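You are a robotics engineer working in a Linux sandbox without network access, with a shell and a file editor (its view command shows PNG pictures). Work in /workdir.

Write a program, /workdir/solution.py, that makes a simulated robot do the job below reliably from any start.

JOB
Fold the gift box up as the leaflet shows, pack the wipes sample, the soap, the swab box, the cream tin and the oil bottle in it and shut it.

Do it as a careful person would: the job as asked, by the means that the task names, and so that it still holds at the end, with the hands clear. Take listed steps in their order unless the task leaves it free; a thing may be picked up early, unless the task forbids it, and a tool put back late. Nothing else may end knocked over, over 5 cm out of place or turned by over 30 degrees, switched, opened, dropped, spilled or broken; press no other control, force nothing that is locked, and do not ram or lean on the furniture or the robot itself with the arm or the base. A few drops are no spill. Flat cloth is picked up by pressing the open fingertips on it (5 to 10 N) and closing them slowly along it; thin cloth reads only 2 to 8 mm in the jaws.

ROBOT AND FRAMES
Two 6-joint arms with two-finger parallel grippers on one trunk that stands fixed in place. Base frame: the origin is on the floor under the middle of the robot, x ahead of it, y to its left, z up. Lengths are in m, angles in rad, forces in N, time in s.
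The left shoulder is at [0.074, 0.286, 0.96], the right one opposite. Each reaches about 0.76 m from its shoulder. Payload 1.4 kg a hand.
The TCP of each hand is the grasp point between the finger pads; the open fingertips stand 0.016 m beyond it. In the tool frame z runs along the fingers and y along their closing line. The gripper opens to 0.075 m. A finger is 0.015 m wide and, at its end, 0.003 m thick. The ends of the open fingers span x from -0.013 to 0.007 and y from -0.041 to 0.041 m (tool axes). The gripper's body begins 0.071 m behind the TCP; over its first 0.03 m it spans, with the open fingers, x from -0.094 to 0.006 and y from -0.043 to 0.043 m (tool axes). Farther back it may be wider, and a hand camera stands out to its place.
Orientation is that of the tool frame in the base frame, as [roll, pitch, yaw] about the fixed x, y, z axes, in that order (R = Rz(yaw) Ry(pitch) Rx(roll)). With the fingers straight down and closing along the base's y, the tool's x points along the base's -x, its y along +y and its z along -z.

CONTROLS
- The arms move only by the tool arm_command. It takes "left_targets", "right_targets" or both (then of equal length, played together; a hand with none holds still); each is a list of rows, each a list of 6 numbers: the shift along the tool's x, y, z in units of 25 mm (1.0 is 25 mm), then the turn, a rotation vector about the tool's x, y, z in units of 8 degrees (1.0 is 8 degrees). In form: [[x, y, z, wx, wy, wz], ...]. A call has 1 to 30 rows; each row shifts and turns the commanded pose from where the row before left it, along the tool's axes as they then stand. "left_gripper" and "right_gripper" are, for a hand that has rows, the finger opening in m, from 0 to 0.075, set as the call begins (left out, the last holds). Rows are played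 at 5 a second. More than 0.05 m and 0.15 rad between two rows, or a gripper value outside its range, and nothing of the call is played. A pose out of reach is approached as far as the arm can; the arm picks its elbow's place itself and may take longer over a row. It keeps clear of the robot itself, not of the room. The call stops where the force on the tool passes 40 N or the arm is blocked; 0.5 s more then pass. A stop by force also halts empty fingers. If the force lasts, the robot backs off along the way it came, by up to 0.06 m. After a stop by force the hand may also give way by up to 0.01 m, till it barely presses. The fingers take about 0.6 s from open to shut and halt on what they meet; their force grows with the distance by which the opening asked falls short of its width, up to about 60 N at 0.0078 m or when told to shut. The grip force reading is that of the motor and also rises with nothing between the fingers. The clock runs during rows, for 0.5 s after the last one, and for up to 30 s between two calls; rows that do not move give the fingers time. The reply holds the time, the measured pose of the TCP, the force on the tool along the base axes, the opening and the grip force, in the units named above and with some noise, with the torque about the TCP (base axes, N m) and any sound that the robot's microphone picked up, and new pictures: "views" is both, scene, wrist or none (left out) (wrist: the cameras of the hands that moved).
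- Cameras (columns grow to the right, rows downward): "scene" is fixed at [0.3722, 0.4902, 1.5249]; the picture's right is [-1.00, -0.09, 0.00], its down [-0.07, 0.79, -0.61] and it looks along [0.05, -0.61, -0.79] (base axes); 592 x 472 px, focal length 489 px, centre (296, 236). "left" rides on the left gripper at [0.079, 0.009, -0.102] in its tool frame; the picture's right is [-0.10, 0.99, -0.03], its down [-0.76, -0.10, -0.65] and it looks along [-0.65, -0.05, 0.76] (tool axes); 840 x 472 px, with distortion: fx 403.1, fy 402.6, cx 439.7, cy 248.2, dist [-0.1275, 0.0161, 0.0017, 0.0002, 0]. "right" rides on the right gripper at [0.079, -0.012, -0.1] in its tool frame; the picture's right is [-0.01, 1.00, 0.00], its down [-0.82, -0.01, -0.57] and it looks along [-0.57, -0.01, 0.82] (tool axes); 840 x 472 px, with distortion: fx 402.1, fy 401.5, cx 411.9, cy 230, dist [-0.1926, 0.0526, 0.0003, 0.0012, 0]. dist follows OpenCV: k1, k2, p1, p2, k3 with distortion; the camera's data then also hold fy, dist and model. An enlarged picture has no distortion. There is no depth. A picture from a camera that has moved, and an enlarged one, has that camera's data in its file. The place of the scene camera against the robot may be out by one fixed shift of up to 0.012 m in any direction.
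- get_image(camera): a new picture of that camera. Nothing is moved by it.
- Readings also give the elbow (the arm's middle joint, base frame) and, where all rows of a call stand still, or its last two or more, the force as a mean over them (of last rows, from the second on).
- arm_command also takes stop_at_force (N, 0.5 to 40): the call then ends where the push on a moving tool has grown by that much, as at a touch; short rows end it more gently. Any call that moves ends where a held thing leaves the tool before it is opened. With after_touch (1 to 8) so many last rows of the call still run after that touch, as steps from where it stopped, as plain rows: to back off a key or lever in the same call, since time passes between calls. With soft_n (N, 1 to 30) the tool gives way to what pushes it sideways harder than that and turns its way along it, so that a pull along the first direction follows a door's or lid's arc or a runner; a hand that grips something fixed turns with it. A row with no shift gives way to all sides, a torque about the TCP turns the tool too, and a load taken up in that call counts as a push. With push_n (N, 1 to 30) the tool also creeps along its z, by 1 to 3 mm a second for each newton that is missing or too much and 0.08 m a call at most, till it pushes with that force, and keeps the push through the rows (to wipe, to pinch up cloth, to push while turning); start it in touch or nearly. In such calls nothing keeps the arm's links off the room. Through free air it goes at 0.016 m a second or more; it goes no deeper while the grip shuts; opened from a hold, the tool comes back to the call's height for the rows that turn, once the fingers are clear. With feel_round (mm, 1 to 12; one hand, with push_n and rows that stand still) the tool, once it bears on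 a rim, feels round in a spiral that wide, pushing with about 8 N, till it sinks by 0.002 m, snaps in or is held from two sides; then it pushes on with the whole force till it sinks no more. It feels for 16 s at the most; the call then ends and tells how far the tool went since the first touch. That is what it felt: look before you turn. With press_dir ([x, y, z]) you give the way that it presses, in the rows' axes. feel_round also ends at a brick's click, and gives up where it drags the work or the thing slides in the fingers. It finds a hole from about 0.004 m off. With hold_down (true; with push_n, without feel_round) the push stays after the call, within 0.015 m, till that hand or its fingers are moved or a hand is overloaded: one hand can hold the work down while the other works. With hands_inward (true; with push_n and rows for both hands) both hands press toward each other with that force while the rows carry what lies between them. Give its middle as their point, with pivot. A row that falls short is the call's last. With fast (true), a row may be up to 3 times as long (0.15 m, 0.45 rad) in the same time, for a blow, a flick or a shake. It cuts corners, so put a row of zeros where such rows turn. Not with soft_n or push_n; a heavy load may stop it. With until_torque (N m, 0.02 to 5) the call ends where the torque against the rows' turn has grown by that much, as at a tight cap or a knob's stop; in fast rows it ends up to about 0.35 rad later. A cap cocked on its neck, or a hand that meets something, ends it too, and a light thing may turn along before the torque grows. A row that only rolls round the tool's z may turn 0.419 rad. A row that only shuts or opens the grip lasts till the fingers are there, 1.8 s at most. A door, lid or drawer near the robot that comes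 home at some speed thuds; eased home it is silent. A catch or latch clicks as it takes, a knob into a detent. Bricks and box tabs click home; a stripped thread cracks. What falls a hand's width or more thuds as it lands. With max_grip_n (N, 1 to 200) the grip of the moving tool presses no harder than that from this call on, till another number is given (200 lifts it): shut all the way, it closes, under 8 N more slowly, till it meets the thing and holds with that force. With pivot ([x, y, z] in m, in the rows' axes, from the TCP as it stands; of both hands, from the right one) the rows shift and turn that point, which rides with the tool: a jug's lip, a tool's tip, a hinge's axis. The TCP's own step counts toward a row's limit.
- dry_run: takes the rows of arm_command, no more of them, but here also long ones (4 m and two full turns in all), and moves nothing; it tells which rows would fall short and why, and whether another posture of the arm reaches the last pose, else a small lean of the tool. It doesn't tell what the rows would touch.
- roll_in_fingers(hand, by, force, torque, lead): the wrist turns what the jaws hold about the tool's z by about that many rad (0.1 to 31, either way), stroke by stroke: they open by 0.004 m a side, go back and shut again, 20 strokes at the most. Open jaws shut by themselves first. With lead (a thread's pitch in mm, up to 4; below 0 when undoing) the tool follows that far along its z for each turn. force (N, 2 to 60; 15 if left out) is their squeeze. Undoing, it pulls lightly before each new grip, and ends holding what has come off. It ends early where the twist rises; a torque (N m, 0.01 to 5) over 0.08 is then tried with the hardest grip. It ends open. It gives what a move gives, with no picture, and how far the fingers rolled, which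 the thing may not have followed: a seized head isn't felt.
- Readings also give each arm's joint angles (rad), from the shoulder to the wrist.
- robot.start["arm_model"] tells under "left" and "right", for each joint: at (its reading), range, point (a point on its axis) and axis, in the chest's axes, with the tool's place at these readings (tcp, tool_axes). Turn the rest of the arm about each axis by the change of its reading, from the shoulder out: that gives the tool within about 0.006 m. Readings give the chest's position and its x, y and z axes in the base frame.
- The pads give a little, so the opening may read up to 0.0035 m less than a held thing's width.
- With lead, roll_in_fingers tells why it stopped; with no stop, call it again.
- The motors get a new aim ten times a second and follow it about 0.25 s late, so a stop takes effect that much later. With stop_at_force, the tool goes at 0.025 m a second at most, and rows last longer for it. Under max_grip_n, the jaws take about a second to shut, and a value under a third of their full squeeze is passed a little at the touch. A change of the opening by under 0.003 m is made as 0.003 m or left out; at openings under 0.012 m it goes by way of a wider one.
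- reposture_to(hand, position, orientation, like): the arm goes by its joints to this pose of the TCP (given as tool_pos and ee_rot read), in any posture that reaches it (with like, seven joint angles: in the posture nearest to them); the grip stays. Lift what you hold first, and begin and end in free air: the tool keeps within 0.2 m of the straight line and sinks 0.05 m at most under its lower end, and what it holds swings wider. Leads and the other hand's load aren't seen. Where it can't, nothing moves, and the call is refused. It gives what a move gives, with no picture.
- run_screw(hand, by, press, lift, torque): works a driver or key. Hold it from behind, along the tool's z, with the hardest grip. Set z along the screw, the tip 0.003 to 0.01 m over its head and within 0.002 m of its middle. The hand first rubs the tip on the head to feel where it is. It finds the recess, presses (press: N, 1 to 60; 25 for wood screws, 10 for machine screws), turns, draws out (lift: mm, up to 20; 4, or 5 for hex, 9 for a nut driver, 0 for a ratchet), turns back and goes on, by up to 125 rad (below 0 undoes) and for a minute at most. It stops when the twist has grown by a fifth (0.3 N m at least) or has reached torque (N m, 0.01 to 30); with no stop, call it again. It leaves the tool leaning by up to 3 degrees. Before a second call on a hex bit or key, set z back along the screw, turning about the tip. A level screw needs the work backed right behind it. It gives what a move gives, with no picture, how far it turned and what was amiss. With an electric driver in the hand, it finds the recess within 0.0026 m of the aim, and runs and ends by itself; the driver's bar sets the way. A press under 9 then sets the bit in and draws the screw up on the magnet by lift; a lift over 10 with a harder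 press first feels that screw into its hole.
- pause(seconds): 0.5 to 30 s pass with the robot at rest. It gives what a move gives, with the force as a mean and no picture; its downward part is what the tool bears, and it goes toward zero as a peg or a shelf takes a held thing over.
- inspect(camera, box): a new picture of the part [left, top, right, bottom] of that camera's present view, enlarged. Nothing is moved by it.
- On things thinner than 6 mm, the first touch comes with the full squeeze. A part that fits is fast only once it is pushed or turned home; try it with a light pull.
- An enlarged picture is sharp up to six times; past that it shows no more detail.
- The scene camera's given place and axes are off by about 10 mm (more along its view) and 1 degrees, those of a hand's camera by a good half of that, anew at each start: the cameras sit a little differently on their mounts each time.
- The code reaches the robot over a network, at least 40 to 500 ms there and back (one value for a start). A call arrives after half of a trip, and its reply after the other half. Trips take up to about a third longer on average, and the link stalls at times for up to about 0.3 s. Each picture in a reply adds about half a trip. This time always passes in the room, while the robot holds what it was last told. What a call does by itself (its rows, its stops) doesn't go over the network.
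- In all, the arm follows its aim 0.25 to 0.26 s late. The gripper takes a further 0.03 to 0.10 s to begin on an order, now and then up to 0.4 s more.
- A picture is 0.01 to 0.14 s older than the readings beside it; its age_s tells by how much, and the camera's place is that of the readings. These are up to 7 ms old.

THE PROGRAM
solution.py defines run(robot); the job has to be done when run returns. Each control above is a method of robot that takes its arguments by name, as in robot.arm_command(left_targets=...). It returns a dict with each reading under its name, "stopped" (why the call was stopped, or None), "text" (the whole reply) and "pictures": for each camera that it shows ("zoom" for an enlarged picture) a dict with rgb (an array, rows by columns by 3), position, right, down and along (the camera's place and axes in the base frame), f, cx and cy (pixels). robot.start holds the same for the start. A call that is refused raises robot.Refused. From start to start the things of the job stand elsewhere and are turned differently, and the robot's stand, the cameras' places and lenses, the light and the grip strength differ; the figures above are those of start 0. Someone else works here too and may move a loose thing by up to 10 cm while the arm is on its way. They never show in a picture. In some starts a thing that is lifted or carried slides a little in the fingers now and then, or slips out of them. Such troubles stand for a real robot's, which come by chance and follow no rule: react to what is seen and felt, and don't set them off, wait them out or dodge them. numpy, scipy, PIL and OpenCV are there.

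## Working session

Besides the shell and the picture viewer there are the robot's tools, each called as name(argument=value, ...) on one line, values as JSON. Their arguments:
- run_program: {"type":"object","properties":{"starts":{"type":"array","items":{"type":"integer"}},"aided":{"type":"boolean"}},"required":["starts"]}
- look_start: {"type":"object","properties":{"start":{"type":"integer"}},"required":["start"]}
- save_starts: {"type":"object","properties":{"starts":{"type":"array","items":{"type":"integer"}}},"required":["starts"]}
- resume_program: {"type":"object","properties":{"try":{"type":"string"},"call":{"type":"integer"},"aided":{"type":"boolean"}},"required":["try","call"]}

Start 0 reads:
clock: 0.0
left_tool_pos: [0.2693, 0.0407, 0.9529]
left_ee_rot: [-3.133, -0.002, 3.138]
left_ft_force: [0.0, -0.1, 0.0]
left_torque: [-0.04, -0.02, -0.04]
left_opening: 0.0749
left_grip_force: 0.1
left_joint angles: [0.794, 0.346, 0.0, 1.525, 1.265, 1.564, 0.791]
left_elbow: [0.1369, 0.2221, 1.2081]
right_tool_pos: [0.2073, -0.5173, 1.0041]
right_ee_rot: [-3.126, -0.001, 3.14]
right_ft_force: [0.6, -0.7, -0.1]
right_torque: [0.01, -0.01, -0.04]
right_opening: 0.0749
right_grip_force: 0.0
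right_joint angles: [-0.841, 0.059, 0.0, 1.67, 1.401, 1.583, -0.84]
right_elbow: [0.084, -0.3261, 1.224]
chest position: [0.0001, 0.0001, 0.96]
chest axes: [[1.0, 0.0, 0.0], [0.0, 1.0, 0.0], [0.0, 0.0, 1.0]]
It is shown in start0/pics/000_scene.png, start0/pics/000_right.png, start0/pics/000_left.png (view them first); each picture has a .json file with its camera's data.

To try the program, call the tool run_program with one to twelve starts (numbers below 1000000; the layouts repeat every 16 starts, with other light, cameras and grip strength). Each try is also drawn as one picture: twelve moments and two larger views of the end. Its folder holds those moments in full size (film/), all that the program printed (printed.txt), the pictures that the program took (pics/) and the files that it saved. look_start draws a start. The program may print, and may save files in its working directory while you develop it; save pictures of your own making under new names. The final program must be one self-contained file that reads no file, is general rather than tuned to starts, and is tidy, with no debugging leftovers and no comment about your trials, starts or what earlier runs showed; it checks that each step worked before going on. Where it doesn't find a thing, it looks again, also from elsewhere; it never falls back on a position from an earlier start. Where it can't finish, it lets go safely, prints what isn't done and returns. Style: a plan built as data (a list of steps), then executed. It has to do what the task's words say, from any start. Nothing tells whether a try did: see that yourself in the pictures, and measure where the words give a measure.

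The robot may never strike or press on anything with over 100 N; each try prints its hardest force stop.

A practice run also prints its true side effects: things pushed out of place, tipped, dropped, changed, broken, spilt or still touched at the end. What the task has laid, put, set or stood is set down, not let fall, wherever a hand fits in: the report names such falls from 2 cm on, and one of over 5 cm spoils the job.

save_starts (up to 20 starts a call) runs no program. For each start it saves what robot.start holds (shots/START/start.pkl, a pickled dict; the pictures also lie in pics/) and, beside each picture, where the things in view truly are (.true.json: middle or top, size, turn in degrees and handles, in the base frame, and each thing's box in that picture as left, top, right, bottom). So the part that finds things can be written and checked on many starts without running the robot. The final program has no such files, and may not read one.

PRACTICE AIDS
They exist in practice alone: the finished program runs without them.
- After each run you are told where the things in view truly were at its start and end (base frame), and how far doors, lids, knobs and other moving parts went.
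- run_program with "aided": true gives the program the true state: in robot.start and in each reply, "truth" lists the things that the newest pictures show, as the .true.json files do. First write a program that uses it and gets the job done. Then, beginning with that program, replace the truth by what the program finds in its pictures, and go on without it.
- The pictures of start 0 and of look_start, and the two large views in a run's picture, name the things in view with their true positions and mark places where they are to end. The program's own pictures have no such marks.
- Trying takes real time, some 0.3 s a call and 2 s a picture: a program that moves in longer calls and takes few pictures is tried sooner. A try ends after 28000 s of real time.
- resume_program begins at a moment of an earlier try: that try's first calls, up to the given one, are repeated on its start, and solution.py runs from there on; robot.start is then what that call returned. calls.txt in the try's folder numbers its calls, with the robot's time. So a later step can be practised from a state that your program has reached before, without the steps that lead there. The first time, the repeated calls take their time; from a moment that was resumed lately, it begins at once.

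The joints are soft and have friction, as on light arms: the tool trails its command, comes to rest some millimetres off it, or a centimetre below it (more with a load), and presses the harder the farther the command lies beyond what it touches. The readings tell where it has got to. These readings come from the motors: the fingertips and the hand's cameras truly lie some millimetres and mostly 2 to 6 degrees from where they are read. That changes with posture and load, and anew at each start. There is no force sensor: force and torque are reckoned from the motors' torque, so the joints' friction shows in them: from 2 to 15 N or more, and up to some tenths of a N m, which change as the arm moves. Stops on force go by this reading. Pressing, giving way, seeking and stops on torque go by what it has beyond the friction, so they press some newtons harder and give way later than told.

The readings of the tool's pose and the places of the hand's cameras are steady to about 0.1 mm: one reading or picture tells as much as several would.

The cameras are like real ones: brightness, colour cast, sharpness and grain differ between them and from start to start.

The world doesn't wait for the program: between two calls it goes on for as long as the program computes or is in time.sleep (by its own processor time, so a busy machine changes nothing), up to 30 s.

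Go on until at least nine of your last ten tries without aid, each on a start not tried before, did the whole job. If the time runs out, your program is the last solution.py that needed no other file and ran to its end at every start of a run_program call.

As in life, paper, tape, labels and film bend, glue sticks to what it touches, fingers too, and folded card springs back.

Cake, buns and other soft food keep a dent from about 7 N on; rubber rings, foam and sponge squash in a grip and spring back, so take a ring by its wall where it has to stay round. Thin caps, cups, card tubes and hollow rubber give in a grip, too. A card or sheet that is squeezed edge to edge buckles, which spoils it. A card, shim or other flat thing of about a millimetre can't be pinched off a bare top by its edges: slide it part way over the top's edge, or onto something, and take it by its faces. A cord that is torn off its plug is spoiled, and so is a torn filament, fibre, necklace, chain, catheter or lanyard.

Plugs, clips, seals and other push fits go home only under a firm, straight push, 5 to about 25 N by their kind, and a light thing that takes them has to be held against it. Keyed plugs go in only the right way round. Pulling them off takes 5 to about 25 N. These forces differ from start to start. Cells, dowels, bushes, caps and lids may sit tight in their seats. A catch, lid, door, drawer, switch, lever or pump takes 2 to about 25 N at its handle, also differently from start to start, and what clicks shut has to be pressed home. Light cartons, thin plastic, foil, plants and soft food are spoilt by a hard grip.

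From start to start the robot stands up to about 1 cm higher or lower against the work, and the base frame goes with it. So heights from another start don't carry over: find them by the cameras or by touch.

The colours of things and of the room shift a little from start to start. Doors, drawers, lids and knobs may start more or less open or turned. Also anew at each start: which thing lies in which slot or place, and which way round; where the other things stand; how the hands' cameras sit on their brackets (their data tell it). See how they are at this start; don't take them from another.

```bash
cd /workdir && ls -laR . | head -50 && cat start0/pics/*.json; nproc; free -g; python3 -c "import cv2, scipy, numpy; print(cv2.__version__, scipy.__version__, numpy.__version__)"; pip list 2>/dev/null
```

```text
.:
total 16
drwxr-xr-x  4 agent agent 4096 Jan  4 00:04 .
drwxr-xr-x 22 root  root  4096 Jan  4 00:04 ..
drwxr-xr-x  2 agent agent 4096 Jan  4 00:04 pics
drwxr-xr-x  3 agent agent 4096 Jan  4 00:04 start0

./pics:
total 8
drwxr-xr-x 2 agent agent 4096 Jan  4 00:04 .
drwxr-xr-x 4 agent agent 4096 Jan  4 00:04 ..

./start0:
total 12
drwxr-xr-x 3 agent agent 4096 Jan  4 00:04 .
drwxr-xr-x 4 agent agent 4096 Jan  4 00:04 ..
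drwxr-xr-x 2 agent agent 4096 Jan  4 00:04 pics

./start0/pics:
total 1312
drwxr-xr-x 2 agent agent   4096 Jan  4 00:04 .
drwxr-xr-x 3 agent agent   4096 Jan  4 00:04 ..
-rw-r--r-- 1 agent agent    275 Jan  1  1970 000_left.json
-rw-r--r-- 1 agent agent 491818 Jan  1  1970 000_left.png
-rw-r--r-- 1 agent agent    279 Jan  1  1970 000_right.json
-rw-r--r-- 1 agent agent 426690 Jan  1  1970 000_right.png
-rw-r--r-- 1 agent agent    198 Jan  1  1970 000_scene.json
-rw-r--r-- 1 agent agent 396283 Jan  1  1970 000_scene.png
{"position": [0.1914, 0.0506, 1.0546], "right": [0.1066, 0.9941, 0.0188], "down": [0.756, -0.0933, 0.6479], "along": [0.6459, -0.0549, -0.7615], "f": 403.1, "cx": 439.7, "cy": 248.2, "fy": 402.6, "dist": [-0.1275, 0.0161, 0.0017, 0.0002, 0], "model": "radial", "age_s": 0.04}{"position": [0.1274, -0.5273, 1.1041], "right": [0.0121, 0.9998, -0.0158], "down": [0.8198, -0.0009, 0.5727], "along": [0.5725, -0.0199, -0.8197], "f": 402.1, "cx": 411.9, "cy": 230.0, "fy": 401.5, "dist": [-0.1926, 0.0526, 0.0003, 0.0012, 0], "model": "radial", "age_s": 0.038}{"position": [0.3722, 0.4902, 1.5249], "right": [-0.996, -0.0894, 0.0], "down": [-0.0707, 0.7882, -0.6113], "along": [0.0546, -0.6089, -0.7914], "f": 488.7, "cx": 296.0, "cy": 236.0, "age_s": 0.015}2
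               total        used        free      shared  buff/cache   available
Mem:               3           0           3           0           0           3
Swap:              0           0           0
4.12.0 1.16.1 2.3.5
```

View /workdir/start0/pics/000_scene.png

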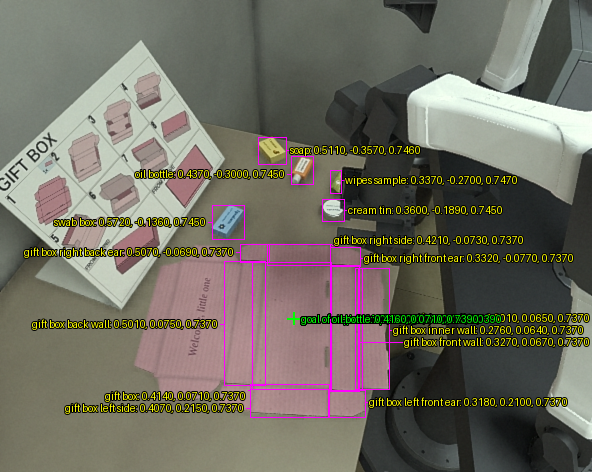

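View /workdir/start0/pics/000_right.png

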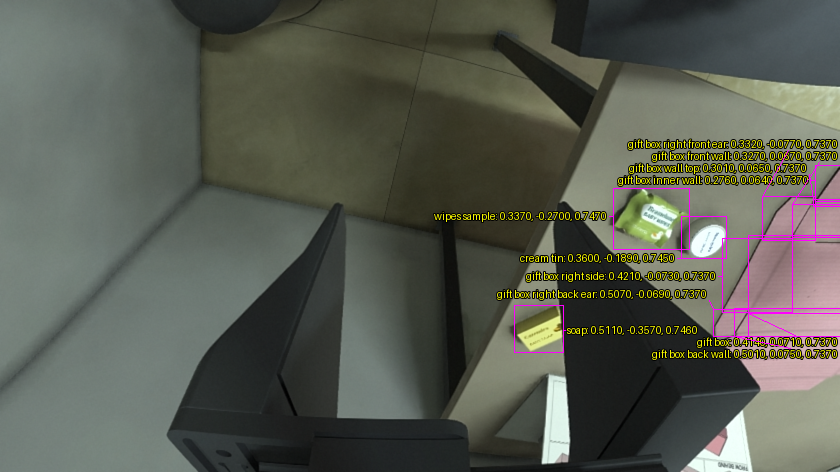

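View /workdir/start0/pics/000_left.png

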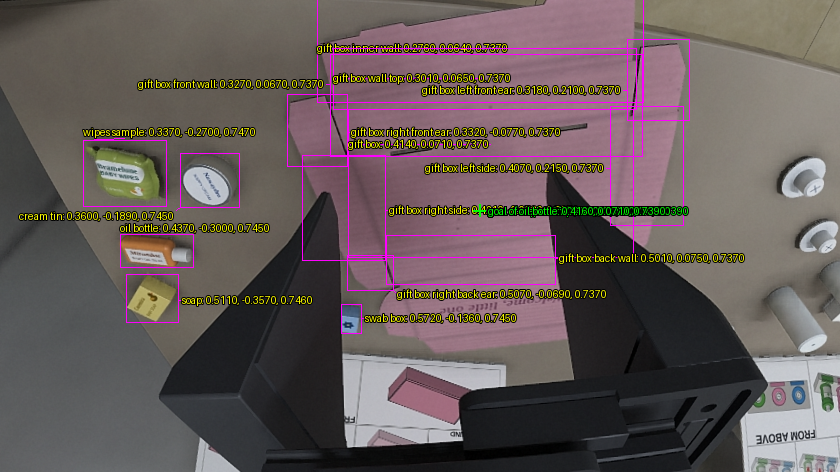

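save_starts(starts=[0,1,2,3,4,5,6,7,8,9,10,11,12,13,14,15])

```text
shots/0: start.pkl, pics/000_scene.true.json, pics/000_right.true.json, pics/000_left.true.json
shots/1: start.pkl, pics/000_scene.true.json, pics/000_right.true.json, pics/000_left.true.json
shots/2: start.pkl, pics/000_scene.true.json, pics/000_right.true.json, pics/000_left.true.json
shots/3: start.pkl, pics/000_scene.true.json, pics/000_right.true.json, pics/000_left.true.json
shots/4: start.pkl, pics/000_scene.true.json, pics/000_right.true.json, pics/000_left.true.json
shots/5: start.pkl, pics/000_scene.true.json, pics/000_right.true.json, pics/000_left.true.json
shots/6: start.pkl, pics/000_scene.true.json, pics/000_right.true.json, pics/000_left.true.json
shots/7: start.pkl, pics/000_scene.true.json, pics/000_right.true.json, pics/000_left.true.json
shots/8: start.pkl, pics/000_scene.true.json, pics/000_right.true.json, pics/000_left.true.json
shots/9: start.pkl, pics/000_scene.true.json, pics/000_right.true.json, pics/000_left.true.json
shots/10: start.pkl, pics/000_scene.true.json, pics/000_right.true.json, pics/000_left.true.json
shots/11: start.pkl, pics/000_scene.true.json, pics/000_right.true.json, pics/000_left.true.json
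shots/12: start.pkl, pics/000_scene.true.json, pics/000_right.true.json, pics/000_left.true.json
shots/13: start.pkl, pics/000_scene.true.json, pics/000_right.true.json, pics/000_left.true.json
shots/14: start.pkl, pics/000_scene.true.json, pics/000_right.true.json, pics/000_left.true.json
shots/15: start.pkl, pics/000_scene.true.json, pics/000_right.true.json, pics/000_left.true.json
```

```bash
cd /workdir && ls -R shots/0 && python3 - <<'E'
import pickle, json
d=pickle.load(open('shots/0/start.pkl','rb'))
for k,v in d.items():
    if k=='pictures':
        for c,p in v.items():
            print(c,{a:(b if a!='rgb' else b.shape) for a,b in p.items()})
    else: print(k,v)
for c in ['scene','left','right']:
    t=json.load(open(f'shots/0/pics/000_{c}.true.json'))
    print(c)
    if isinstance(t,list):
        for x in t: print(x)
    else: print(json.dumps(t))
E
```

```text
shots/0:
pics
start.pkl

shots/0/pics:
000_left.json
000_left.png
000_left.true.json
000_right.json
000_right.png
000_right.true.json
000_scene.json
000_scene.png
000_scene.true.json
stopped None
text clock: 0.0
left_tool_pos: [0.2693, 0.0407, 0.9529]
left_ee_rot: [-3.133, -0.002, 3.138]
left_ft_force: [0.0, -0.1, 0.0]
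left_torque: [-0.04, -0.02, -0.04]
left_opening: 0.0749
left_grip_force: 0.1
left_joint angles: [0.794, 0.346, 0.0, 1.525, 1.265, 1.564, 0.791]
left_elbow: [0.1369, 0.2221, 1.2081]
right_tool_pos: [0.2073, -0.5173, 1.0041]
right_ee_rot: [-3.126, -0.001, 3.14]
right_ft_force: [0.6, -0.7, -0.1]
right_torque: [0.01, -0.01, -0.04]
right_opening: 0.0749
right_grip_force: 0.0
right_joint angles: [-0.841, 0.059, 0.0, 1.67, 1.401, 1.583, -0.84]
right_elbow: [0.084, -0.3261, 1.224]
chest position: [0.0001, 0.0001, 0.96]
chest axes: [[1.0, 0.0, 0.0], [0.0, 1.0, 0.0], [0.0, 0.0, 1.0]]
clock 0.0
left_tool_pos [0.2693, 0.0407, 0.9529]
left_ee_rot [-3.133, -0.002, 3.138]
left_ft_force [0.0, -0.1, 0.0]
left_torque [-0.04, -0.02, -0.04]
left_opening 0.0749
left_grip_force 0.1
left_joint angles [0.794, 0.346, 0.0, 1.525, 1.265, 1.564, 0.791]
left_elbow [0.1369, 0.2221, 1.2081]
right_tool_pos [0.2073, -0.5173, 1.0041]
right_ee_rot [-3.126, -0.001, 3.14]
right_ft_force [0.6, -0.7, -0.1]
right_torque [0.01, -0.01, -0.04]
right_opening 0.0749
right_grip_force 0.0
right_joint angles [-0.841, 0.059, 0.0, 1.67, 1.401, 1.583, -0.84]
right_elbow [0.084, -0.3261, 1.224]
chest position [0.0001, 0.0001, 0.96]
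chest axes [[1.0, 0.0, 0.0], [0.0, 1.0, 0.0], [0.0, 0.0, 1.0]]
scene {'position': array([0.3722, 0.4902, 1.5249]), 'right': array([-0.996 , -0.0894,  0.    ]), 'down': array([-0.0707,  0.7882, -0.6113]), 'along': array([ 0.0546, -0.6089, -0.7914]), 'f': 488.7, 'cx': 296.0, 'cy': 236.0, 'age_s': 0.015, 'rgb': (472, 592, 3)}
right {'position': array([ 0.1274, -0.5273,  1.1041]), 'right': array([ 0.0121,  0.9998, -0.0158]), 'down': array([ 0.8198, -0.0009,  0.5727]), 'along': array([ 0.5725, -0.0199, -0.8197]), 'f': 402.1, 'cx': 411.9, 'cy': 230.0, 'fy': 401.5, 'dist': array([-0.1926,  0.0526,  0.0003,  0.0012,  0.    ]), 'model': 'radial', 'age_s': 0.038, 'rgb': (472, 840, 3)}
left {'position': array([0.1914, 0.0506, 1.0546]), 'right': array([0.1066, 0.9941, 0.0188]), 'down': array([ 0.756 , -0.0933,  0.6479]), 'along': array([ 0.6459, -0.0549, -0.7615]), 'f': 403.1, 'cx': 439.7, 'cy': 248.2, 'fy': 402.6, 'dist': array([-0.1275,  0.0161,  0.0017,  0.0002,  0.    ]), 'model': 'radial', 'age_s': 0.04, 'rgb': (472, 840, 3)}
arm_model {'left': {'at': [0.79412, 0.34645, 0.0, 1.52524, 1.26501, 1.56434, 0.79046], 'range': [[-2.58309, 3.01942], [-1.53589, 2.05949], [0.0, 0.0], [0.03491, 3.05433], [-1.53589, 1.53589], [0.03491, 3.10669], [-2.05949, 2.05949]], 'point': [[0.06, 0.3, -0.0409], [0.074, 0.2857, 0.0], [0.074, 0.2857, 0.0], [0.1368, 0.2218, 0.2483], [0.3133, 0.0422, 0.233], [0.3413, 0.0138, 0.1592], [0.3135, 0.0417, 0.1237]], 'axis': [[0.0, 0.0, -1.0], [0.7132, 0.7009, 0.0], [0.0, 0.0, 0.0], [0.7132, 0.7009, 0.0], [0.7132, 0.7009, 0.0], [0.7009, -0.7132, 0.005], [0.001, 0.0081, 1.0]], 'slides': [False, False, False, False, False, False, False], 'tcp': [0.2694, 0.0408, -0.0072], 'tool_axes': [[-1.0, 0.0036, 0.001], [0.0036, 1.0, -0.0081], [-0.001, -0.0081, -1.0]]}, 'right':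 {'at': [-0.84177, 0.05864, 0.0, 1.67045, 1.4015, 1.58249, -0.83985], 'range': [[-2.58309, 3.01942], [-1.53589, 2.05949], [0.0, 0.0], [0.03491, 3.05433], [-1.53589, 1.53589], [0.03491, 3.10669], [-2.05949, 2.05949]], 'point': [[0.06, -0.3, -0.0409], [0.0733, -0.3149, 0.0], [0.0733, -0.3149, 0.0], [0.0836, -0.3264, 0.2635], [0.2511, -0.5139, 0.2842], [0.2779, -0.544, 0.2107], [0.2516, -0.5151, 0.1749]], 'axis': [[0.0, 0.0, 1.0], [0.7458, 0.6662, 0.0], [0.0, 0.0, 0.0], [0.7458, 0.6662, 0.0], [0.7458, 0.6662, 0.0], [-0.6661, 0.7458, -0.0111], [-0.0013, -0.016, -0.9999]], 'slides': [False, False, False, False, False, False, False], 'tcp': [0.2074, -0.5171, 0.044], 'tool_axes': [[-1.0, 0.0019, 0.0012], [0.0019, 0.9999, -0.016], [-0.0013, -0.016, -0.9999]]}}
scene
{"time_s": 0.0, "things": [{"name": "gift box", "centre": [0.414, 0.071, 0.737], "size": [0.243, 0.128, 0.003], "yaw": -87.0, "tilt": 0, "foot_top_z": [0.736, 0.739], "box": [252, 262, 331, 389]}, {"name": "wipes sample", "centre": [0.337, -0.27, 0.747], "size": [0.072, 0.052, 0.022], "yaw": 70.0, "tilt": 0, "foot_top_z": [0.736, 0.758], "box": [330, 170, 341, 193]}, {"name": "gift box inside", "top": [0.416, 0.071, 0.739], "size": [0.216, 0.091], "yaw": -87.0}, {"name": "soap", "centre": [0.511, -0.357, 0.746], "size": [0.06, 0.04, 0.02], "yaw": 128.0, "tilt": 0, "foot_top_z": [0.736, 0.756], "box": [258, 137, 286, 164]}, {"name": "swab box", "centre": [0.572, -0.136, 0.745], "size": [0.07, 0.034, 0.018], "yaw": 70.0, "tilt": 0, "foot_top_z": [0.736, 0.754], "box": [212, 205, 244, 239]}, {"name": "cream tin", "centre": [0.36, -0.189, 0.745], "size": [0.048, 0.048, 0.018], "yaw": 3.0, "tilt": 0, "foot_top_z": [0.736, 0.754], "box": [322, 199, 344, 221]}, {"name": "oil bottle", "centre": [0.437, -0.3, 0.745], "size":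 [0.076, 0.034, 0.018], "yaw": 75.0, "tilt": 0, "foot_top_z": [0.736, 0.754], "box": [291, 156, 313, 184]}, {"name": "gift box inner wall", "centre": [0.276, 0.064, 0.737], "handles": [[0.262, 0.063, 0.737]], "moves": "turns", "axis": [-0.05, 1.0, 0.0], "pivot": [0.298, 0.065, 0.737], "now": 0.0, "shut_open": [90.0, 0.0], "box": [358, 268, 389, 389]}, {"name": "gift box wall top", "centre": [0.301, 0.065, 0.737], "moves": "turns", "axis": [-0.05, 1.0, 0.0], "pivot": [0.305, 0.065, 0.737], "now": 0.0, "shut_open": [90.0, 0.0], "box": [355, 268, 362, 389]}, {"name": "gift box front wall", "centre": [0.327, 0.067, 0.737], "moves": "turns", "axis": [-0.05, 1.0, 0.0], "pivot": [0.35, 0.068, 0.737], "now": -0.1, "shut_open": [90.0, 0.0], "box": [330, 265, 359, 391]}, {"name": "gift box right front ear", "centre": [0.332, -0.077, 0.737], "handles": [[0.309, -0.074, 0.737]], "moves": "turns", "axis": [-0.05, 1.0, 0.0], "pivot": [0.36, -0.077, 0.737], "now": -0.0, "shut_open": [90.0, 0.0], "box": [330, 247, 360, 266]}, {"name": "gift box left front ear", "centre": [0.318, 0.21, 0.737], "handles": [[0.296, 0.2, 0.737]], "moves": "turns", "axis": [-0.05, 1.0, 0.0], "pivot": [0.346, 0.212, 0.737], "now": -0.0, "shut_open": [90.0, 0.0], "box": [328, 390, 365, 417]}, {"name": "gift box right side", "centre": [0.421, -0.073, 0.737], "moves": "turns", "axis": [-1.0, -0.05, 0.0], "pivot": [0.42, -0.051, 0.737], "now": -0.0, "shut_open": [90.0, 0.0], "box": [267, 244, 330, 265]}, {"name": "gift box left side", "centre": [0.407, 0.215, 0.737], "moves": "turns", "axis": [1.0, 0.05, 0.0], "pivot": [0.408, 0.192, 0.737], "now": -0.0, "shut_open": [90.0, 0.0], "box": [250, 384, 329, 417]}, {"name": "gift box back wall", "centre": [0.501, 0.075, 0.737], "moves": "turns", "axis": [0.05, -1.0, 0.0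], "pivot": [0.478, 0.074, 0.737], "now": -0.0, "shut_open": [90.0, 0.0], "box": [224, 261, 265, 385]}, {"name": "gift box right back ear", "centre": [0.507, -0.069, 0.737], "handles": [[0.526, -0.064, 0.737]], "moves": "turns", "axis": [0.05, -1.0, 0.0], "pivot": [0.481, -0.071, 0.737], "now": 0.0, "shut_open": [90.0, 0.0], "box": [240, 244, 269, 262]}]}
left
{"time_s": 0.0, "things": [{"name": "gift box", "centre": [0.414, 0.071, 0.737], "size": [0.243, 0.128, 0.003], "yaw": -87.0, "tilt": 0, "foot_top_z": [0.736, 0.739], "box": [348, 109, 633, 257]}, {"name": "wipes sample", "centre": [0.337, -0.27, 0.747], "size": [0.072, 0.052, 0.022], "yaw": 70.0, "tilt": 0, "foot_top_z": [0.736, 0.758], "box": [83, 140, 166, 206]}, {"name": "gift box inside", "top": [0.416, 0.071, 0.739], "size": [0.216, 0.091], "yaw": -87.0}, {"name": "soap", "centre": [0.511, -0.357, 0.746], "size": [0.06, 0.04, 0.02], "yaw": 128.0, "tilt": 0, "foot_top_z": [0.736, 0.756], "box": [126, 274, 178, 322]}, {"name": "swab box", "centre": [0.572, -0.136, 0.745], "size": [0.07, 0.034, 0.018], "yaw": 70.0, "tilt": 0, "foot_top_z": [0.736, 0.754], "box": [341, 304, 361, 333]}, {"name": "cream tin", "centre": [0.36, -0.189, 0.745], "size": [0.048, 0.048, 0.018], "yaw": 3.0, "tilt": 0, "foot_top_z": [0.736, 0.754], "box": [180, 153, 239, 207]}, {"name": "oil bottle", "centre": [0.437, -0.3, 0.745], "size": [0.076, 0.034, 0.018], "yaw": 75.0, "tilt": 0, "foot_top_z": [0.736, 0.754], "box": [120, 234, 193, 267]}, {"name": "gift box inner wall", "centre": [0.276, 0.064, 0.737], "handles": [[0.262, 0.063, 0.737]], "moves": "turns", "axis": [-0.05, 1.0, 0.0], "pivot": [0.298, 0.065, 0.737], "now": 0.0, "shut_open": [90.0, 0.0], "box": [317, -11, 643, 102]}, {"name": "gift box wall top", "centre": [0.301, 0.065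, 0.737], "moves": "turns", "axis": [-0.05, 1.0, 0.0], "pivot": [0.305, 0.065, 0.737], "now": 0.0, "shut_open": [90.0, 0.0], "box": [333, 48, 636, 109]}, {"name": "gift box front wall", "centre": [0.327, 0.067, 0.737], "moves": "turns", "axis": [-0.05, 1.0, 0.0], "pivot": [0.35, 0.068, 0.737], "now": -0.1, "shut_open": [90.0, 0.0], "box": [330, 54, 642, 156]}, {"name": "gift box right front ear", "centre": [0.332, -0.077, 0.737], "handles": [[0.309, -0.074, 0.737]], "moves": "turns", "axis": [-0.05, 1.0, 0.0], "pivot": [0.36, -0.077, 0.737], "now": -0.0, "shut_open": [90.0, 0.0], "box": [287, 94, 347, 166]}, {"name": "gift box left front ear", "centre": [0.318, 0.21, 0.737], "handles": [[0.296, 0.2, 0.737]], "moves": "turns", "axis": [-0.05, 1.0, 0.0], "pivot": [0.346, 0.212, 0.737], "now": -0.0, "shut_open": [90.0, 0.0], "box": [627, 39, 689, 120]}, {"name": "gift box right side", "centre": [0.421, -0.073, 0.737], "moves": "turns", "axis": [-1.0, -0.05, 0.0], "pivot": [0.42, -0.051, 0.737], "now": -0.0, "shut_open": [90.0, 0.0], "box": [302, 155, 385, 260]}, {"name": "gift box left side", "centre": [0.407, 0.215, 0.737], "moves": "turns", "axis": [1.0, 0.05, 0.0], "pivot": [0.408, 0.192, 0.737], "now": -0.0, "shut_open": [90.0, 0.0], "box": [610, 106, 683, 225]}, {"name": "gift box back wall", "centre": [0.501, 0.075, 0.737], "moves": "turns", "axis": [0.05, -1.0, 0.0], "pivot": [0.478, 0.074, 0.737], "now": -0.0, "shut_open": [90.0, 0.0], "box": [386, 235, 555, 284]}, {"name": "gift box right back ear", "centre": [0.507, -0.069, 0.737], "handles": [[0.526, -0.064, 0.737]], "moves": "turns", "axis": [0.05, -1.0, 0.0], "pivot": [0.481, -0.071, 0.737], "now": 0.0, "shut_open": [90.0, 0.0], "box": [347, 255, 393, 290]}]}
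right
{"time_s": 0.0, "things": [{"name": "gift box", "centre": [0.414, 0.071, 0.737], "size": [0.243, 0.128, 0.003], "yaw": -87.0, "tilt": 0, "foot_top_z": [0.736, 0.739], "box": [748, 235, 846, 313]}, {"name": "wipes sample", "centre": [0.337, -0.27, 0.747], "size": [0.072, 0.052, 0.022], "yaw": 70.0, "tilt": 0, "foot_top_z": [0.736, 0.758], "box": [613, 188, 689, 249]}, {"name": "gift box inside", "top": [0.416, 0.071, 0.739], "size": [0.216, 0.091], "yaw": -87.0}, {"name": "soap", "centre": [0.511, -0.357, 0.746], "size": [0.06, 0.04, 0.02], "yaw": 128.0, "tilt": 0, "foot_top_z": [0.736, 0.756], "box": [514, 305, 563, 352]}, {"name": "swab box", "centre": [0.572, -0.136, 0.745], "size": [0.07, 0.034, 0.018], "yaw": 70.0, "tilt": 0, "foot_top_z": [0.736, 0.754]}, {"name": "cream tin", "centre": [0.36, -0.189, 0.745], "size": [0.048, 0.048, 0.018], "yaw": 3.0, "tilt": 0, "foot_top_z": [0.736, 0.754], "box": [681, 216, 726, 258]}, {"name": "oil bottle", "centre": [0.437, -0.3, 0.745], "size": [0.076, 0.034, 0.018], "yaw": 75.0, "tilt": 0, "foot_top_z": [0.736, 0.754]}, {"name": "gift box inner wall", "centre": [0.276, 0.064, 0.737], "handles": [[0.262, 0.063, 0.737]], "moves": "turns", "axis": [-0.05, 1.0, 0.0], "pivot": [0.298, 0.065, 0.737], "now": 0.0, "shut_open": [90.0, 0.0], "box": [815, 165, 846, 201]}, {"name": "gift box wall top", "centre": [0.301, 0.065, 0.737], "moves": "turns", "axis": [-0.05, 1.0, 0.0], "pivot": [0.305, 0.065, 0.737], "now": 0.0, "shut_open": [90.0, 0.0], "box": [813, 199, 846, 206]}, {"name": "gift box front wall", "centre": [0.327, 0.067, 0.737], "moves": "turns", "axis": [-0.05, 1.0, 0.0], "pivot": [0.35, 0.068, 0.737], "now": -0.1, "shut_open": [90.0, 0.0], "box": [792, 204, 846, 237]}, {"name": "gift box right front ear", "centre": [0.332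, -0.077, 0.737], "handles": [[0.309, -0.074, 0.737]], "moves": "turns", "axis": [-0.05, 1.0, 0.0], "pivot": [0.36, -0.077, 0.737], "now": -0.0, "shut_open": [90.0, 0.0], "box": [762, 196, 815, 240]}, {"name": "gift box left front ear", "centre": [0.318, 0.21, 0.737], "handles": [[0.296, 0.2, 0.737]], "moves": "turns", "axis": [-0.05, 1.0, 0.0], "pivot": [0.346, 0.212, 0.737], "now": -0.0, "shut_open": [90.0, 0.0]}, {"name": "gift box right side", "centre": [0.421, -0.073, 0.737], "moves": "turns", "axis": [-1.0, -0.05, 0.0], "pivot": [0.42, -0.051, 0.737], "now": -0.0, "shut_open": [90.0, 0.0], "box": [722, 238, 792, 312]}, {"name": "gift box left side", "centre": [0.407, 0.215, 0.737], "moves": "turns", "axis": [1.0, 0.05, 0.0], "pivot": [0.408, 0.192, 0.737], "now": -0.0, "shut_open": [90.0, 0.0]}, {"name": "gift box back wall", "centre": [0.501, 0.075, 0.737], "moves": "turns", "axis": [0.05, -1.0, 0.0], "pivot": [0.478, 0.074, 0.737], "now": -0.0, "shut_open": [90.0, 0.0], "box": [734, 308, 846, 336]}, {"name": "gift box right back ear", "centre": [0.507, -0.069, 0.737], "handles": [[0.526, -0.064, 0.737]], "moves": "turns", "axis": [0.05, -1.0, 0.0], "pivot": [0.481, -0.071, 0.737], "now": 0.0, "shut_open": [90.0, 0.0], "box": [713, 309, 748, 336]}]}
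```

```bash
cd /workdir && python3 - <<'E'
import pickle, json, numpy as np, cv2
ims=[]
for s in range(16):
    d=pickle.load(open(f'shots/{s}/start.pkl','rb'))
    im=d['pictures']['scene']['rgb'][:,:,::-1].copy()
    cv2.putText(im,str(s),(10,30),0,1,(0,255,255),2)
    ims.append(im)
    print(s, im.shape, d['left_tool_pos'], d['right_tool_pos'], d['pictures']['scene']['position'],d['pictures']['scene']['along'])
    seen={}
    for c in ['scene','left','right']:
        for x in json.load(open(f'shots/{s}/pics/000_{c}.true.json'))['things']:
            seen[x['name']]=x
    for n,x in seen.items():
        if 'size' in x: print('   ',n,x.get('centre',x.get('top')),x['size'],x.get('yaw'))
    print('   ',[n for n,x in seen.items() if 'size' not in x])
for k in range(2):
    g=np.vstack([np.hstack(ims[k*8+i*3:k*8+i*3+3]+([np.zeros_like(ims[0])] if i==2 else []))[:, :592*3] if i<2 else np.hstack(ims[k*8+6:k*8+8]+[np.zeros_like(ims[0])]) for i in range(3)])
    cv2.imwrite(f'/tmp/g{k}.png',g)
E
```

```text
0 (472, 592, 3) [0.2693, 0.0407, 0.9529] [0.2073, -0.5173, 1.0041] [0.3722 0.4902 1.5249] [ 0.0546 -0.6089 -0.7914]
    gift box [0.414, 0.071, 0.737] [0.243, 0.128, 0.003] -87.0
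    wipes sample [0.337, -0.27, 0.747] [0.072, 0.052, 0.022] 70.0
    gift box inside [0.416, 0.071, 0.739] [0.216, 0.091] -87.0
    soap [0.511, -0.357, 0.746] [0.06, 0.04, 0.02] 128.0
    swab box [0.572, -0.136, 0.745] [0.07, 0.034, 0.018] 70.0
    cream tin [0.36, -0.189, 0.745] [0.048, 0.048, 0.018] 3.0
    oil bottle [0.437, -0.3, 0.745] [0.076, 0.034, 0.018] 75.0
    ['gift box inner wall', 'gift box wall top', 'gift box front wall', 'gift box right front ear', 'gift box left front ear', 'gift box right side', 'gift box left side', 'gift box back wall', 'gift box right back ear']
1 (472, 592, 3) [0.3072, 0.1327, 0.9538] [0.2915, -0.1625, 0.9925] [-0.0231  0.7301  1.3193] [ 0.4376 -0.7091 -0.5529]
    gift box [0.449, 0.17, 0.739] [0.243, 0.128, 0.003] -23.0
    wipes sample [0.367, -0.203, 0.748] [0.072, 0.052, 0.022] -87.0
    gift box inside [0.45, 0.171, 0.74] [0.216, 0.091] -23.0
    soap [0.557, -0.069, 0.747] [0.06, 0.04, 0.02] 163.0
    swab box [0.33, -0.033, 0.746] [0.07, 0.034, 0.018] -72.0
    cream tin [0.298, -0.2, 0.746] [0.048, 0.048, 0.018] -76.0
    oil bottle [0.434, -0.13, 0.746] [0.076, 0.034, 0.018] 99.0
    ['gift box left front ear', 'gift box left side', 'gift box front wall', 'gift box wall top', 'gift box inner wall', 'gift box left back ear', 'gift box back wall', 'gift box left lid wing', 'gift box right front ear']
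2 (472, 592, 3) [0.3484, 0.2678, 0.9572] [0.2924, -0.4191, 0.9592] [ 0.2758 -0.6318  1.5482] [ 0.1221  0.7665 -0.6305]
    gift box [0.367, 0.252, 0.743] [0.243, 0.128, 0.003] -23.0
    wipes sample [0.339, 0.049, 0.752] [0.072, 0.052, 0.022] -179.0
    gift box inside [0.368, 0.254, 0.744] [0.216, 0.091] -23.0
    soap [0.25, -0.024, 0.751] [0.06, 0.04, 0.02] 168.0
    swab box [0.387, -0.071, 0.75] [0.07, 0.034, 0.018] 21.0
    cream tin [0.508, -0.006, 0.75] [0.048, 0.048, 0.018] 115.0
    oil bottle [0.303, -0.094, 0.75] [0.076, 0.034, 0.018] 102.0
    ['gift box back wall', 'gift box front wall', 'gift box left side', 'gift box wall top', 'gift box left back ear', 'gift box inner wall', 'gift box left front ear', 'gift box lid', 'gift box right side']
3 (472, 592, 3) [0.305, 0.1347, 0.9808] [0.3027, -0.1307, 0.9537] [ 0.0911 -0.8745  1.576 ] [ 0.2297  0.7624 -0.6049]
    gift box [0.291, 0.141, 0.743] [0.243, 0.128, 0.003] -73.0
    wipes sample [0.474, -0.17, 0.753] [0.072, 0.052, 0.022] 150.0
    gift box inside [0.293, 0.142, 0.745] [0.216, 0.091] -73.0
    soap [0.458, -0.061, 0.752] [0.06, 0.04, 0.02] -16.0
    swab box [0.32, -0.143, 0.751] [0.07, 0.034, 0.018] 86.0
    cream tin [0.258, -0.06, 0.753] [0.048, 0.048, 0.018] 62.0
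    oil bottle [0.362, -0.076, 0.751] [0.076, 0.034, 0.018] -20.0
    ['gift box right front ear', 'gift box right side', 'gift box back wall', 'gift box front wall', 'gift box wall top', 'gift box inner wall', 'gift box right back ear', 'gift box left side', 'gift box lid']
4 (472, 592, 3) [0.2937, 0.2654, 0.947] [0.3744, -0.4525, 0.9468] [ 0.1748 -0.2218  1.8377] [ 0.1486  0.3237 -0.9344]
    gift box [0.336, 0.264, 0.732] [0.243, 0.128, 0.003] 76.0
    wipes sample [0.553, 0.061, 0.742] [0.072, 0.052, 0.022] 102.0
    gift box inside [0.334, 0.265, 0.734] [0.216, 0.091] 76.0
    soap [0.461, 0.046, 0.741] [0.06, 0.04, 0.02] -104.0
    swab box [0.346, 0.05, 0.74] [0.07, 0.034, 0.018] 135.0
    cream tin [0.505, -0.052, 0.74] [0.048, 0.048, 0.018] -154.0
    oil bottle [0.393, -0.085, 0.74] [0.076, 0.034, 0.018] 21.0
    ['gift box back wall', 'gift box lid', 'gift box front wall', 'gift box left side', 'gift box left back ear', 'gift box wall top', 'gift box right side', 'gift box right back ear', 'gift box left lid wing']
5 (472, 592, 3) [0.3276, 0.223, 0.9553] [0.2929, -0.4099, 0.9527] [-0.0709 -0.3179  1.6817] [ 0.4243  0.4501 -0.7857]
    gift box [0.394, 0.336, 0.741] [0.243, 0.128, 0.003] -9.0
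    wipes sample [0.413, -0.049, 0.75] [0.072, 0.052, 0.022] -55.0
    gift box inside [0.394, 0.337, 0.742] [0.216, 0.091] -9.0
    soap [0.509, -0.054, 0.749] [0.06, 0.04, 0.02] -83.0
    swab box [0.396, 0.087, 0.748] [0.07, 0.034, 0.018] 14.0
    cream tin [0.468, -0.131, 0.748] [0.048, 0.048, 0.018] 13.0
    oil bottle [0.253, -0.049, 0.748] [0.076, 0.034, 0.018] 116.0
    ['gift box wall top', 'gift box inner wall', 'gift box front wall', 'gift box left front ear', 'gift box left side', 'gift box right front ear', 'gift box back wall', 'gift box right side', 'gift box left back ear']
6 (472, 592, 3) [0.2847, 0.174, 1.019] [0.311, -0.1271, 0.9547] [0.0841 0.8158 1.3363] [ 0.3421 -0.7287 -0.5932]
    gift box [0.375, 0.277, 0.742] [0.243, 0.128, 0.003] -118.0
    wipes sample [0.588, -0.012, 0.751] [0.072, 0.052, 0.022] -67.0
    gift box inside [0.376, 0.276, 0.743] [0.216, 0.091] -118.0
    soap [0.496, -0.166, 0.75] [0.06, 0.04, 0.02] 112.0
    swab box [0.416, -0.08, 0.749] [0.07, 0.034, 0.018] 53.0
    cream tin [0.345, -0.12, 0.749] [0.048, 0.048, 0.018] 113.0
    oil bottle [0.597, -0.119, 0.749] [0.076, 0.034, 0.018] 11.0
    ['gift box right side', 'gift box right front ear', 'gift box right back ear', 'gift box front wall', 'gift box wall top', 'gift box inner wall', 'gift box back wall', 'gift box right lid wing', 'gift box lid']
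7 (472, 592, 3) [0.374, 0.2012, 0.9659] [0.3077, -0.132, 0.9949] [0.0845 1.0313 1.5759] [ 0.2263 -0.7592 -0.6102]
    gift box [0.452, 0.218, 0.751] [0.243, 0.128, 0.003] -97.0
    wipes sample [0.459, -0.239, 0.761] [0.072, 0.052, 0.022] -92.0
    gift box inside [0.454, 0.218, 0.753] [0.216, 0.091] -97.0
    soap [0.592, -0.1, 0.76] [0.06, 0.04, 0.02] -77.0
    swab box [0.286, -0.206, 0.759] [0.07, 0.034, 0.018] 82.0
    cream tin [0.323, -0.095, 0.759] [0.048, 0.048, 0.018] 174.0
    oil bottle [0.348, -0.021, 0.759] [0.076, 0.034, 0.018] 66.0
    ['gift box front wall', 'gift box wall top', 'gift box inner wall', 'gift box right front ear', 'gift box right side', 'gift box back wall', 'gift box left front ear', 'gift box left side', 'gift box right back ear']
8 (472, 592, 3) [0.3155, 0.1077, 0.9513] [0.2512, -0.4782, 0.9727] [0.2572 0.9937 1.5393] [ 0.2339 -0.779  -0.5817]
    gift box [0.485, 0.191, 0.736] [0.243, 0.128, 0.003] 108.0
    wipes sample [0.638, -0.014, 0.745] [0.072, 0.052, 0.022] 174.0
    gift box inside [0.484, 0.19, 0.738] [0.216, 0.091] 108.0
    soap [0.504, -0.229, 0.744] [0.06, 0.04, 0.02] 45.0
    swab box [0.553, -0.115, 0.743] [0.07, 0.034, 0.018] 104.0
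    cream tin [0.461, -0.123, 0.743] [0.048, 0.048, 0.018] -162.0
    oil bottle [0.354, -0.14, 0.743] [0.076, 0.034, 0.018] 111.0
    ['gift box lid', 'gift box lid flap', 'gift box left lid wing', 'gift box back wall', 'gift box left back ear', 'gift box right lid wing', 'gift box right back ear', 'gift box left side', 'gift box right side']
9 (472, 592, 3) [0.2963, 0.4189, 0.954] [0.2704, 0.0388, 0.9532] [ 0.4813 -0.4471  1.3308] [-0.1962  0.7769 -0.5983]
    gift box [0.232, 0.374, 0.739] [0.243, 0.128, 0.003] 117.0
    wipes sample [0.474, 0.247, 0.748] [0.072, 0.052, 0.022] 104.0
    gift box inside [0.23, 0.373, 0.741] [0.216, 0.091] 117.0
    soap [0.296, -0.032, 0.747] [0.06, 0.04, 0.02] -51.0
    swab box [0.433, 0.181, 0.746] [0.07, 0.034, 0.018] 135.0
    cream tin [0.188, 0.14, 0.746] [0.048, 0.048, 0.018] -153.0
    oil bottle [0.333, 0.145, 0.746] [0.076, 0.034, 0.018] 121.0
    ['gift box front wall', 'gift box wall top', 'gift box inner wall', 'gift box right front ear', 'gift box left front ear', 'gift box right side', 'gift box back wall', 'gift box left side', 'gift box left back ear']
10 (472, 592, 3) [0.2735, 0.0191, 0.9485] [0.3161, -0.2991, 0.9927] [0.3298 0.5384 1.509 ] [ 0.0652 -0.6044 -0.794 ]
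    gift box [0.395, 0.064, 0.733] [0.243, 0.128, 0.003] -47.0
    wipes sample [0.275, -0.168, 0.742] [0.072, 0.052, 0.022] 165.0
    gift box inside [0.396, 0.066, 0.735] [0.216, 0.091] -47.0
    soap [0.34, -0.23, 0.741] [0.06, 0.04, 0.02] -90.0
    swab box [0.426, -0.256, 0.74] [0.07, 0.034, 0.018] -140.0
    cream tin [0.249, -0.23, 0.74] [0.048, 0.048, 0.018] -76.0
    oil bottle [0.51, -0.246, 0.74] [0.076, 0.034, 0.018] -93.0
    ['gift box wall top', 'gift box inner wall', 'gift box front wall', 'gift box left front ear', 'gift box left side', 'gift box right front ear', 'gift box back wall', 'gift box left back ear', 'gift box right side']
11 (472, 592, 3) [0.3218, 0.0962, 0.9478] [0.3551, -0.1725, 0.9475] [0.0989 0.7935 1.3144] [ 0.25   -0.7886 -0.5618]
    gift box [0.465, 0.118, 0.733] [0.243, 0.128, 0.003] 4.0
    wipes sample [0.37, -0.156, 0.742] [0.072, 0.052, 0.022] -147.0
    gift box inside [0.465, 0.12, 0.734] [0.216, 0.091] 4.0
    soap [0.539, -0.197, 0.741] [0.06, 0.04, 0.02] 61.0
    swab box [0.269, -0.135, 0.74] [0.07, 0.034, 0.018] -178.0
    cream tin [0.5, -0.087, 0.74] [0.048, 0.048, 0.018] 157.0
    oil bottle [0.271, 0.061, 0.74] [0.076, 0.034, 0.018] -46.0
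    ['gift box left side', 'gift box left front ear', 'gift box left back ear', 'gift box front wall', 'gift box back wall', 'gift box wall top', 'gift box left lid wing', 'gift box inner wall', 'gift box lid']
12 (472, 592, 3) [0.3467, 0.1892, 0.963] [0.3215, -0.0875, 0.9628] [0.1579 0.845  1.4085] [ 0.2152 -0.7464 -0.6298]
    gift box [0.418, 0.302, 0.748] [0.243, 0.128, 0.003] -73.0
    wipes sample [0.454, -0.078, 0.757] [0.072, 0.052, 0.022] 75.0
    gift box inside [0.42, 0.302, 0.749] [0.216, 0.091] -73.0
    soap [0.464, 0.017, 0.756] [0.06, 0.04, 0.02] 16.0
    swab box [0.276, -0.136, 0.755] [0.07, 0.034, 0.018] -108.0
    cream tin [0.353, -0.214, 0.755] [0.048, 0.048, 0.018] -71.0
    oil bottle [0.36, 0.036, 0.755] [0.076, 0.034, 0.018] 110.0
    ['gift box right front ear', 'gift box front wall', 'gift box wall top', 'gift box inner wall', 'gift box right side', 'gift box right back ear', 'gift box back wall', 'gift box left front ear', 'gift box left side']
13 (472, 592, 3) [0.3583, 0.1668, 0.9494] [0.3114, -0.1197, 0.9783] [0.1004 0.8539 1.3465] [ 0.2517 -0.7943 -0.5528]
    gift box [0.291, 0.201, 0.734] [0.243, 0.128, 0.003] 73.0
    wipes sample [0.411, -0.113, 0.743] [0.072, 0.052, 0.022] -112.0
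    gift box inside [0.289, 0.201, 0.735] [0.216, 0.091] 73.0
    soap [0.268, -0.093, 0.742] [0.06, 0.04, 0.02] -177.0
    swab box [0.544, 0.1, 0.741] [0.07, 0.034, 0.018] 82.0
    cream tin [0.328, -0.17, 0.741] [0.048, 0.048, 0.018] 130.0
    oil bottle [0.565, -0.001, 0.741] [0.076, 0.034, 0.018] -36.0
    ['gift box front wall', 'gift box wall top', 'gift box inner wall', 'gift box left front ear', 'gift box right front ear', 'gift box left side', 'gift box back wall', 'gift box right side', 'gift box left back ear']
14 (472, 592, 3) [0.3511, 0.1798, 0.9602] [0.2704, -0.452, 1.0198] [ 0.2592 -0.5956  1.6161] [ 0.1429  0.6486 -0.7476]
    gift box [0.397, 0.2, 0.745] [0.243, 0.128, 0.003] 14.0
    wipes sample [0.423, -0.127, 0.755] [0.072, 0.052, 0.022] -44.0
    gift box inside [0.397, 0.202, 0.747] [0.216, 0.091] 14.0
    soap [0.52, -0.025, 0.754] [0.06, 0.04, 0.02] -124.0
    swab box [0.303, -0.173, 0.753] [0.07, 0.034, 0.018] 9.0
    cream tin [0.265, -0.075, 0.753] [0.048, 0.048, 0.018] -137.0
    oil bottle [0.384, -0.034, 0.753] [0.076, 0.034, 0.018] -158.0
    ['gift box front wall', 'gift box left side', 'gift box back wall', 'gift box wall top', 'gift box left front ear', 'gift box left back ear', 'gift box inner wall', 'gift box lid', 'gift box right side']
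15 (472, 592, 3) [0.2548, 0.0946, 1.0145] [0.2901, -0.1643, 1.0051] [0.3342 0.7636 1.3813] [ 0.1187 -0.7517 -0.6487]
    gift box [0.504, 0.162, 0.734] [0.243, 0.128, 0.003] -27.0
    wipes sample [0.599, -0.13, 0.744] [0.072, 0.052, 0.022] 57.0
    gift box inside [0.505, 0.163, 0.736] [0.216, 0.091] -27.0
    soap [0.446, -0.121, 0.743] [0.06, 0.04, 0.02] 105.0
    swab box [0.428, -0.211, 0.742] [0.07, 0.034, 0.018] 97.0
    cream tin [0.283, -0.092, 0.742] [0.048, 0.048, 0.018] -160.0
    oil bottle [0.389, -0.02, 0.742] [0.076, 0.034, 0.018] 103.0
    ['gift box left front ear', 'gift box left side', 'gift box inner wall', 'gift box wall top', 'gift box front wall', 'gift box left back ear', 'gift box back wall', 'gift box right front ear']
```

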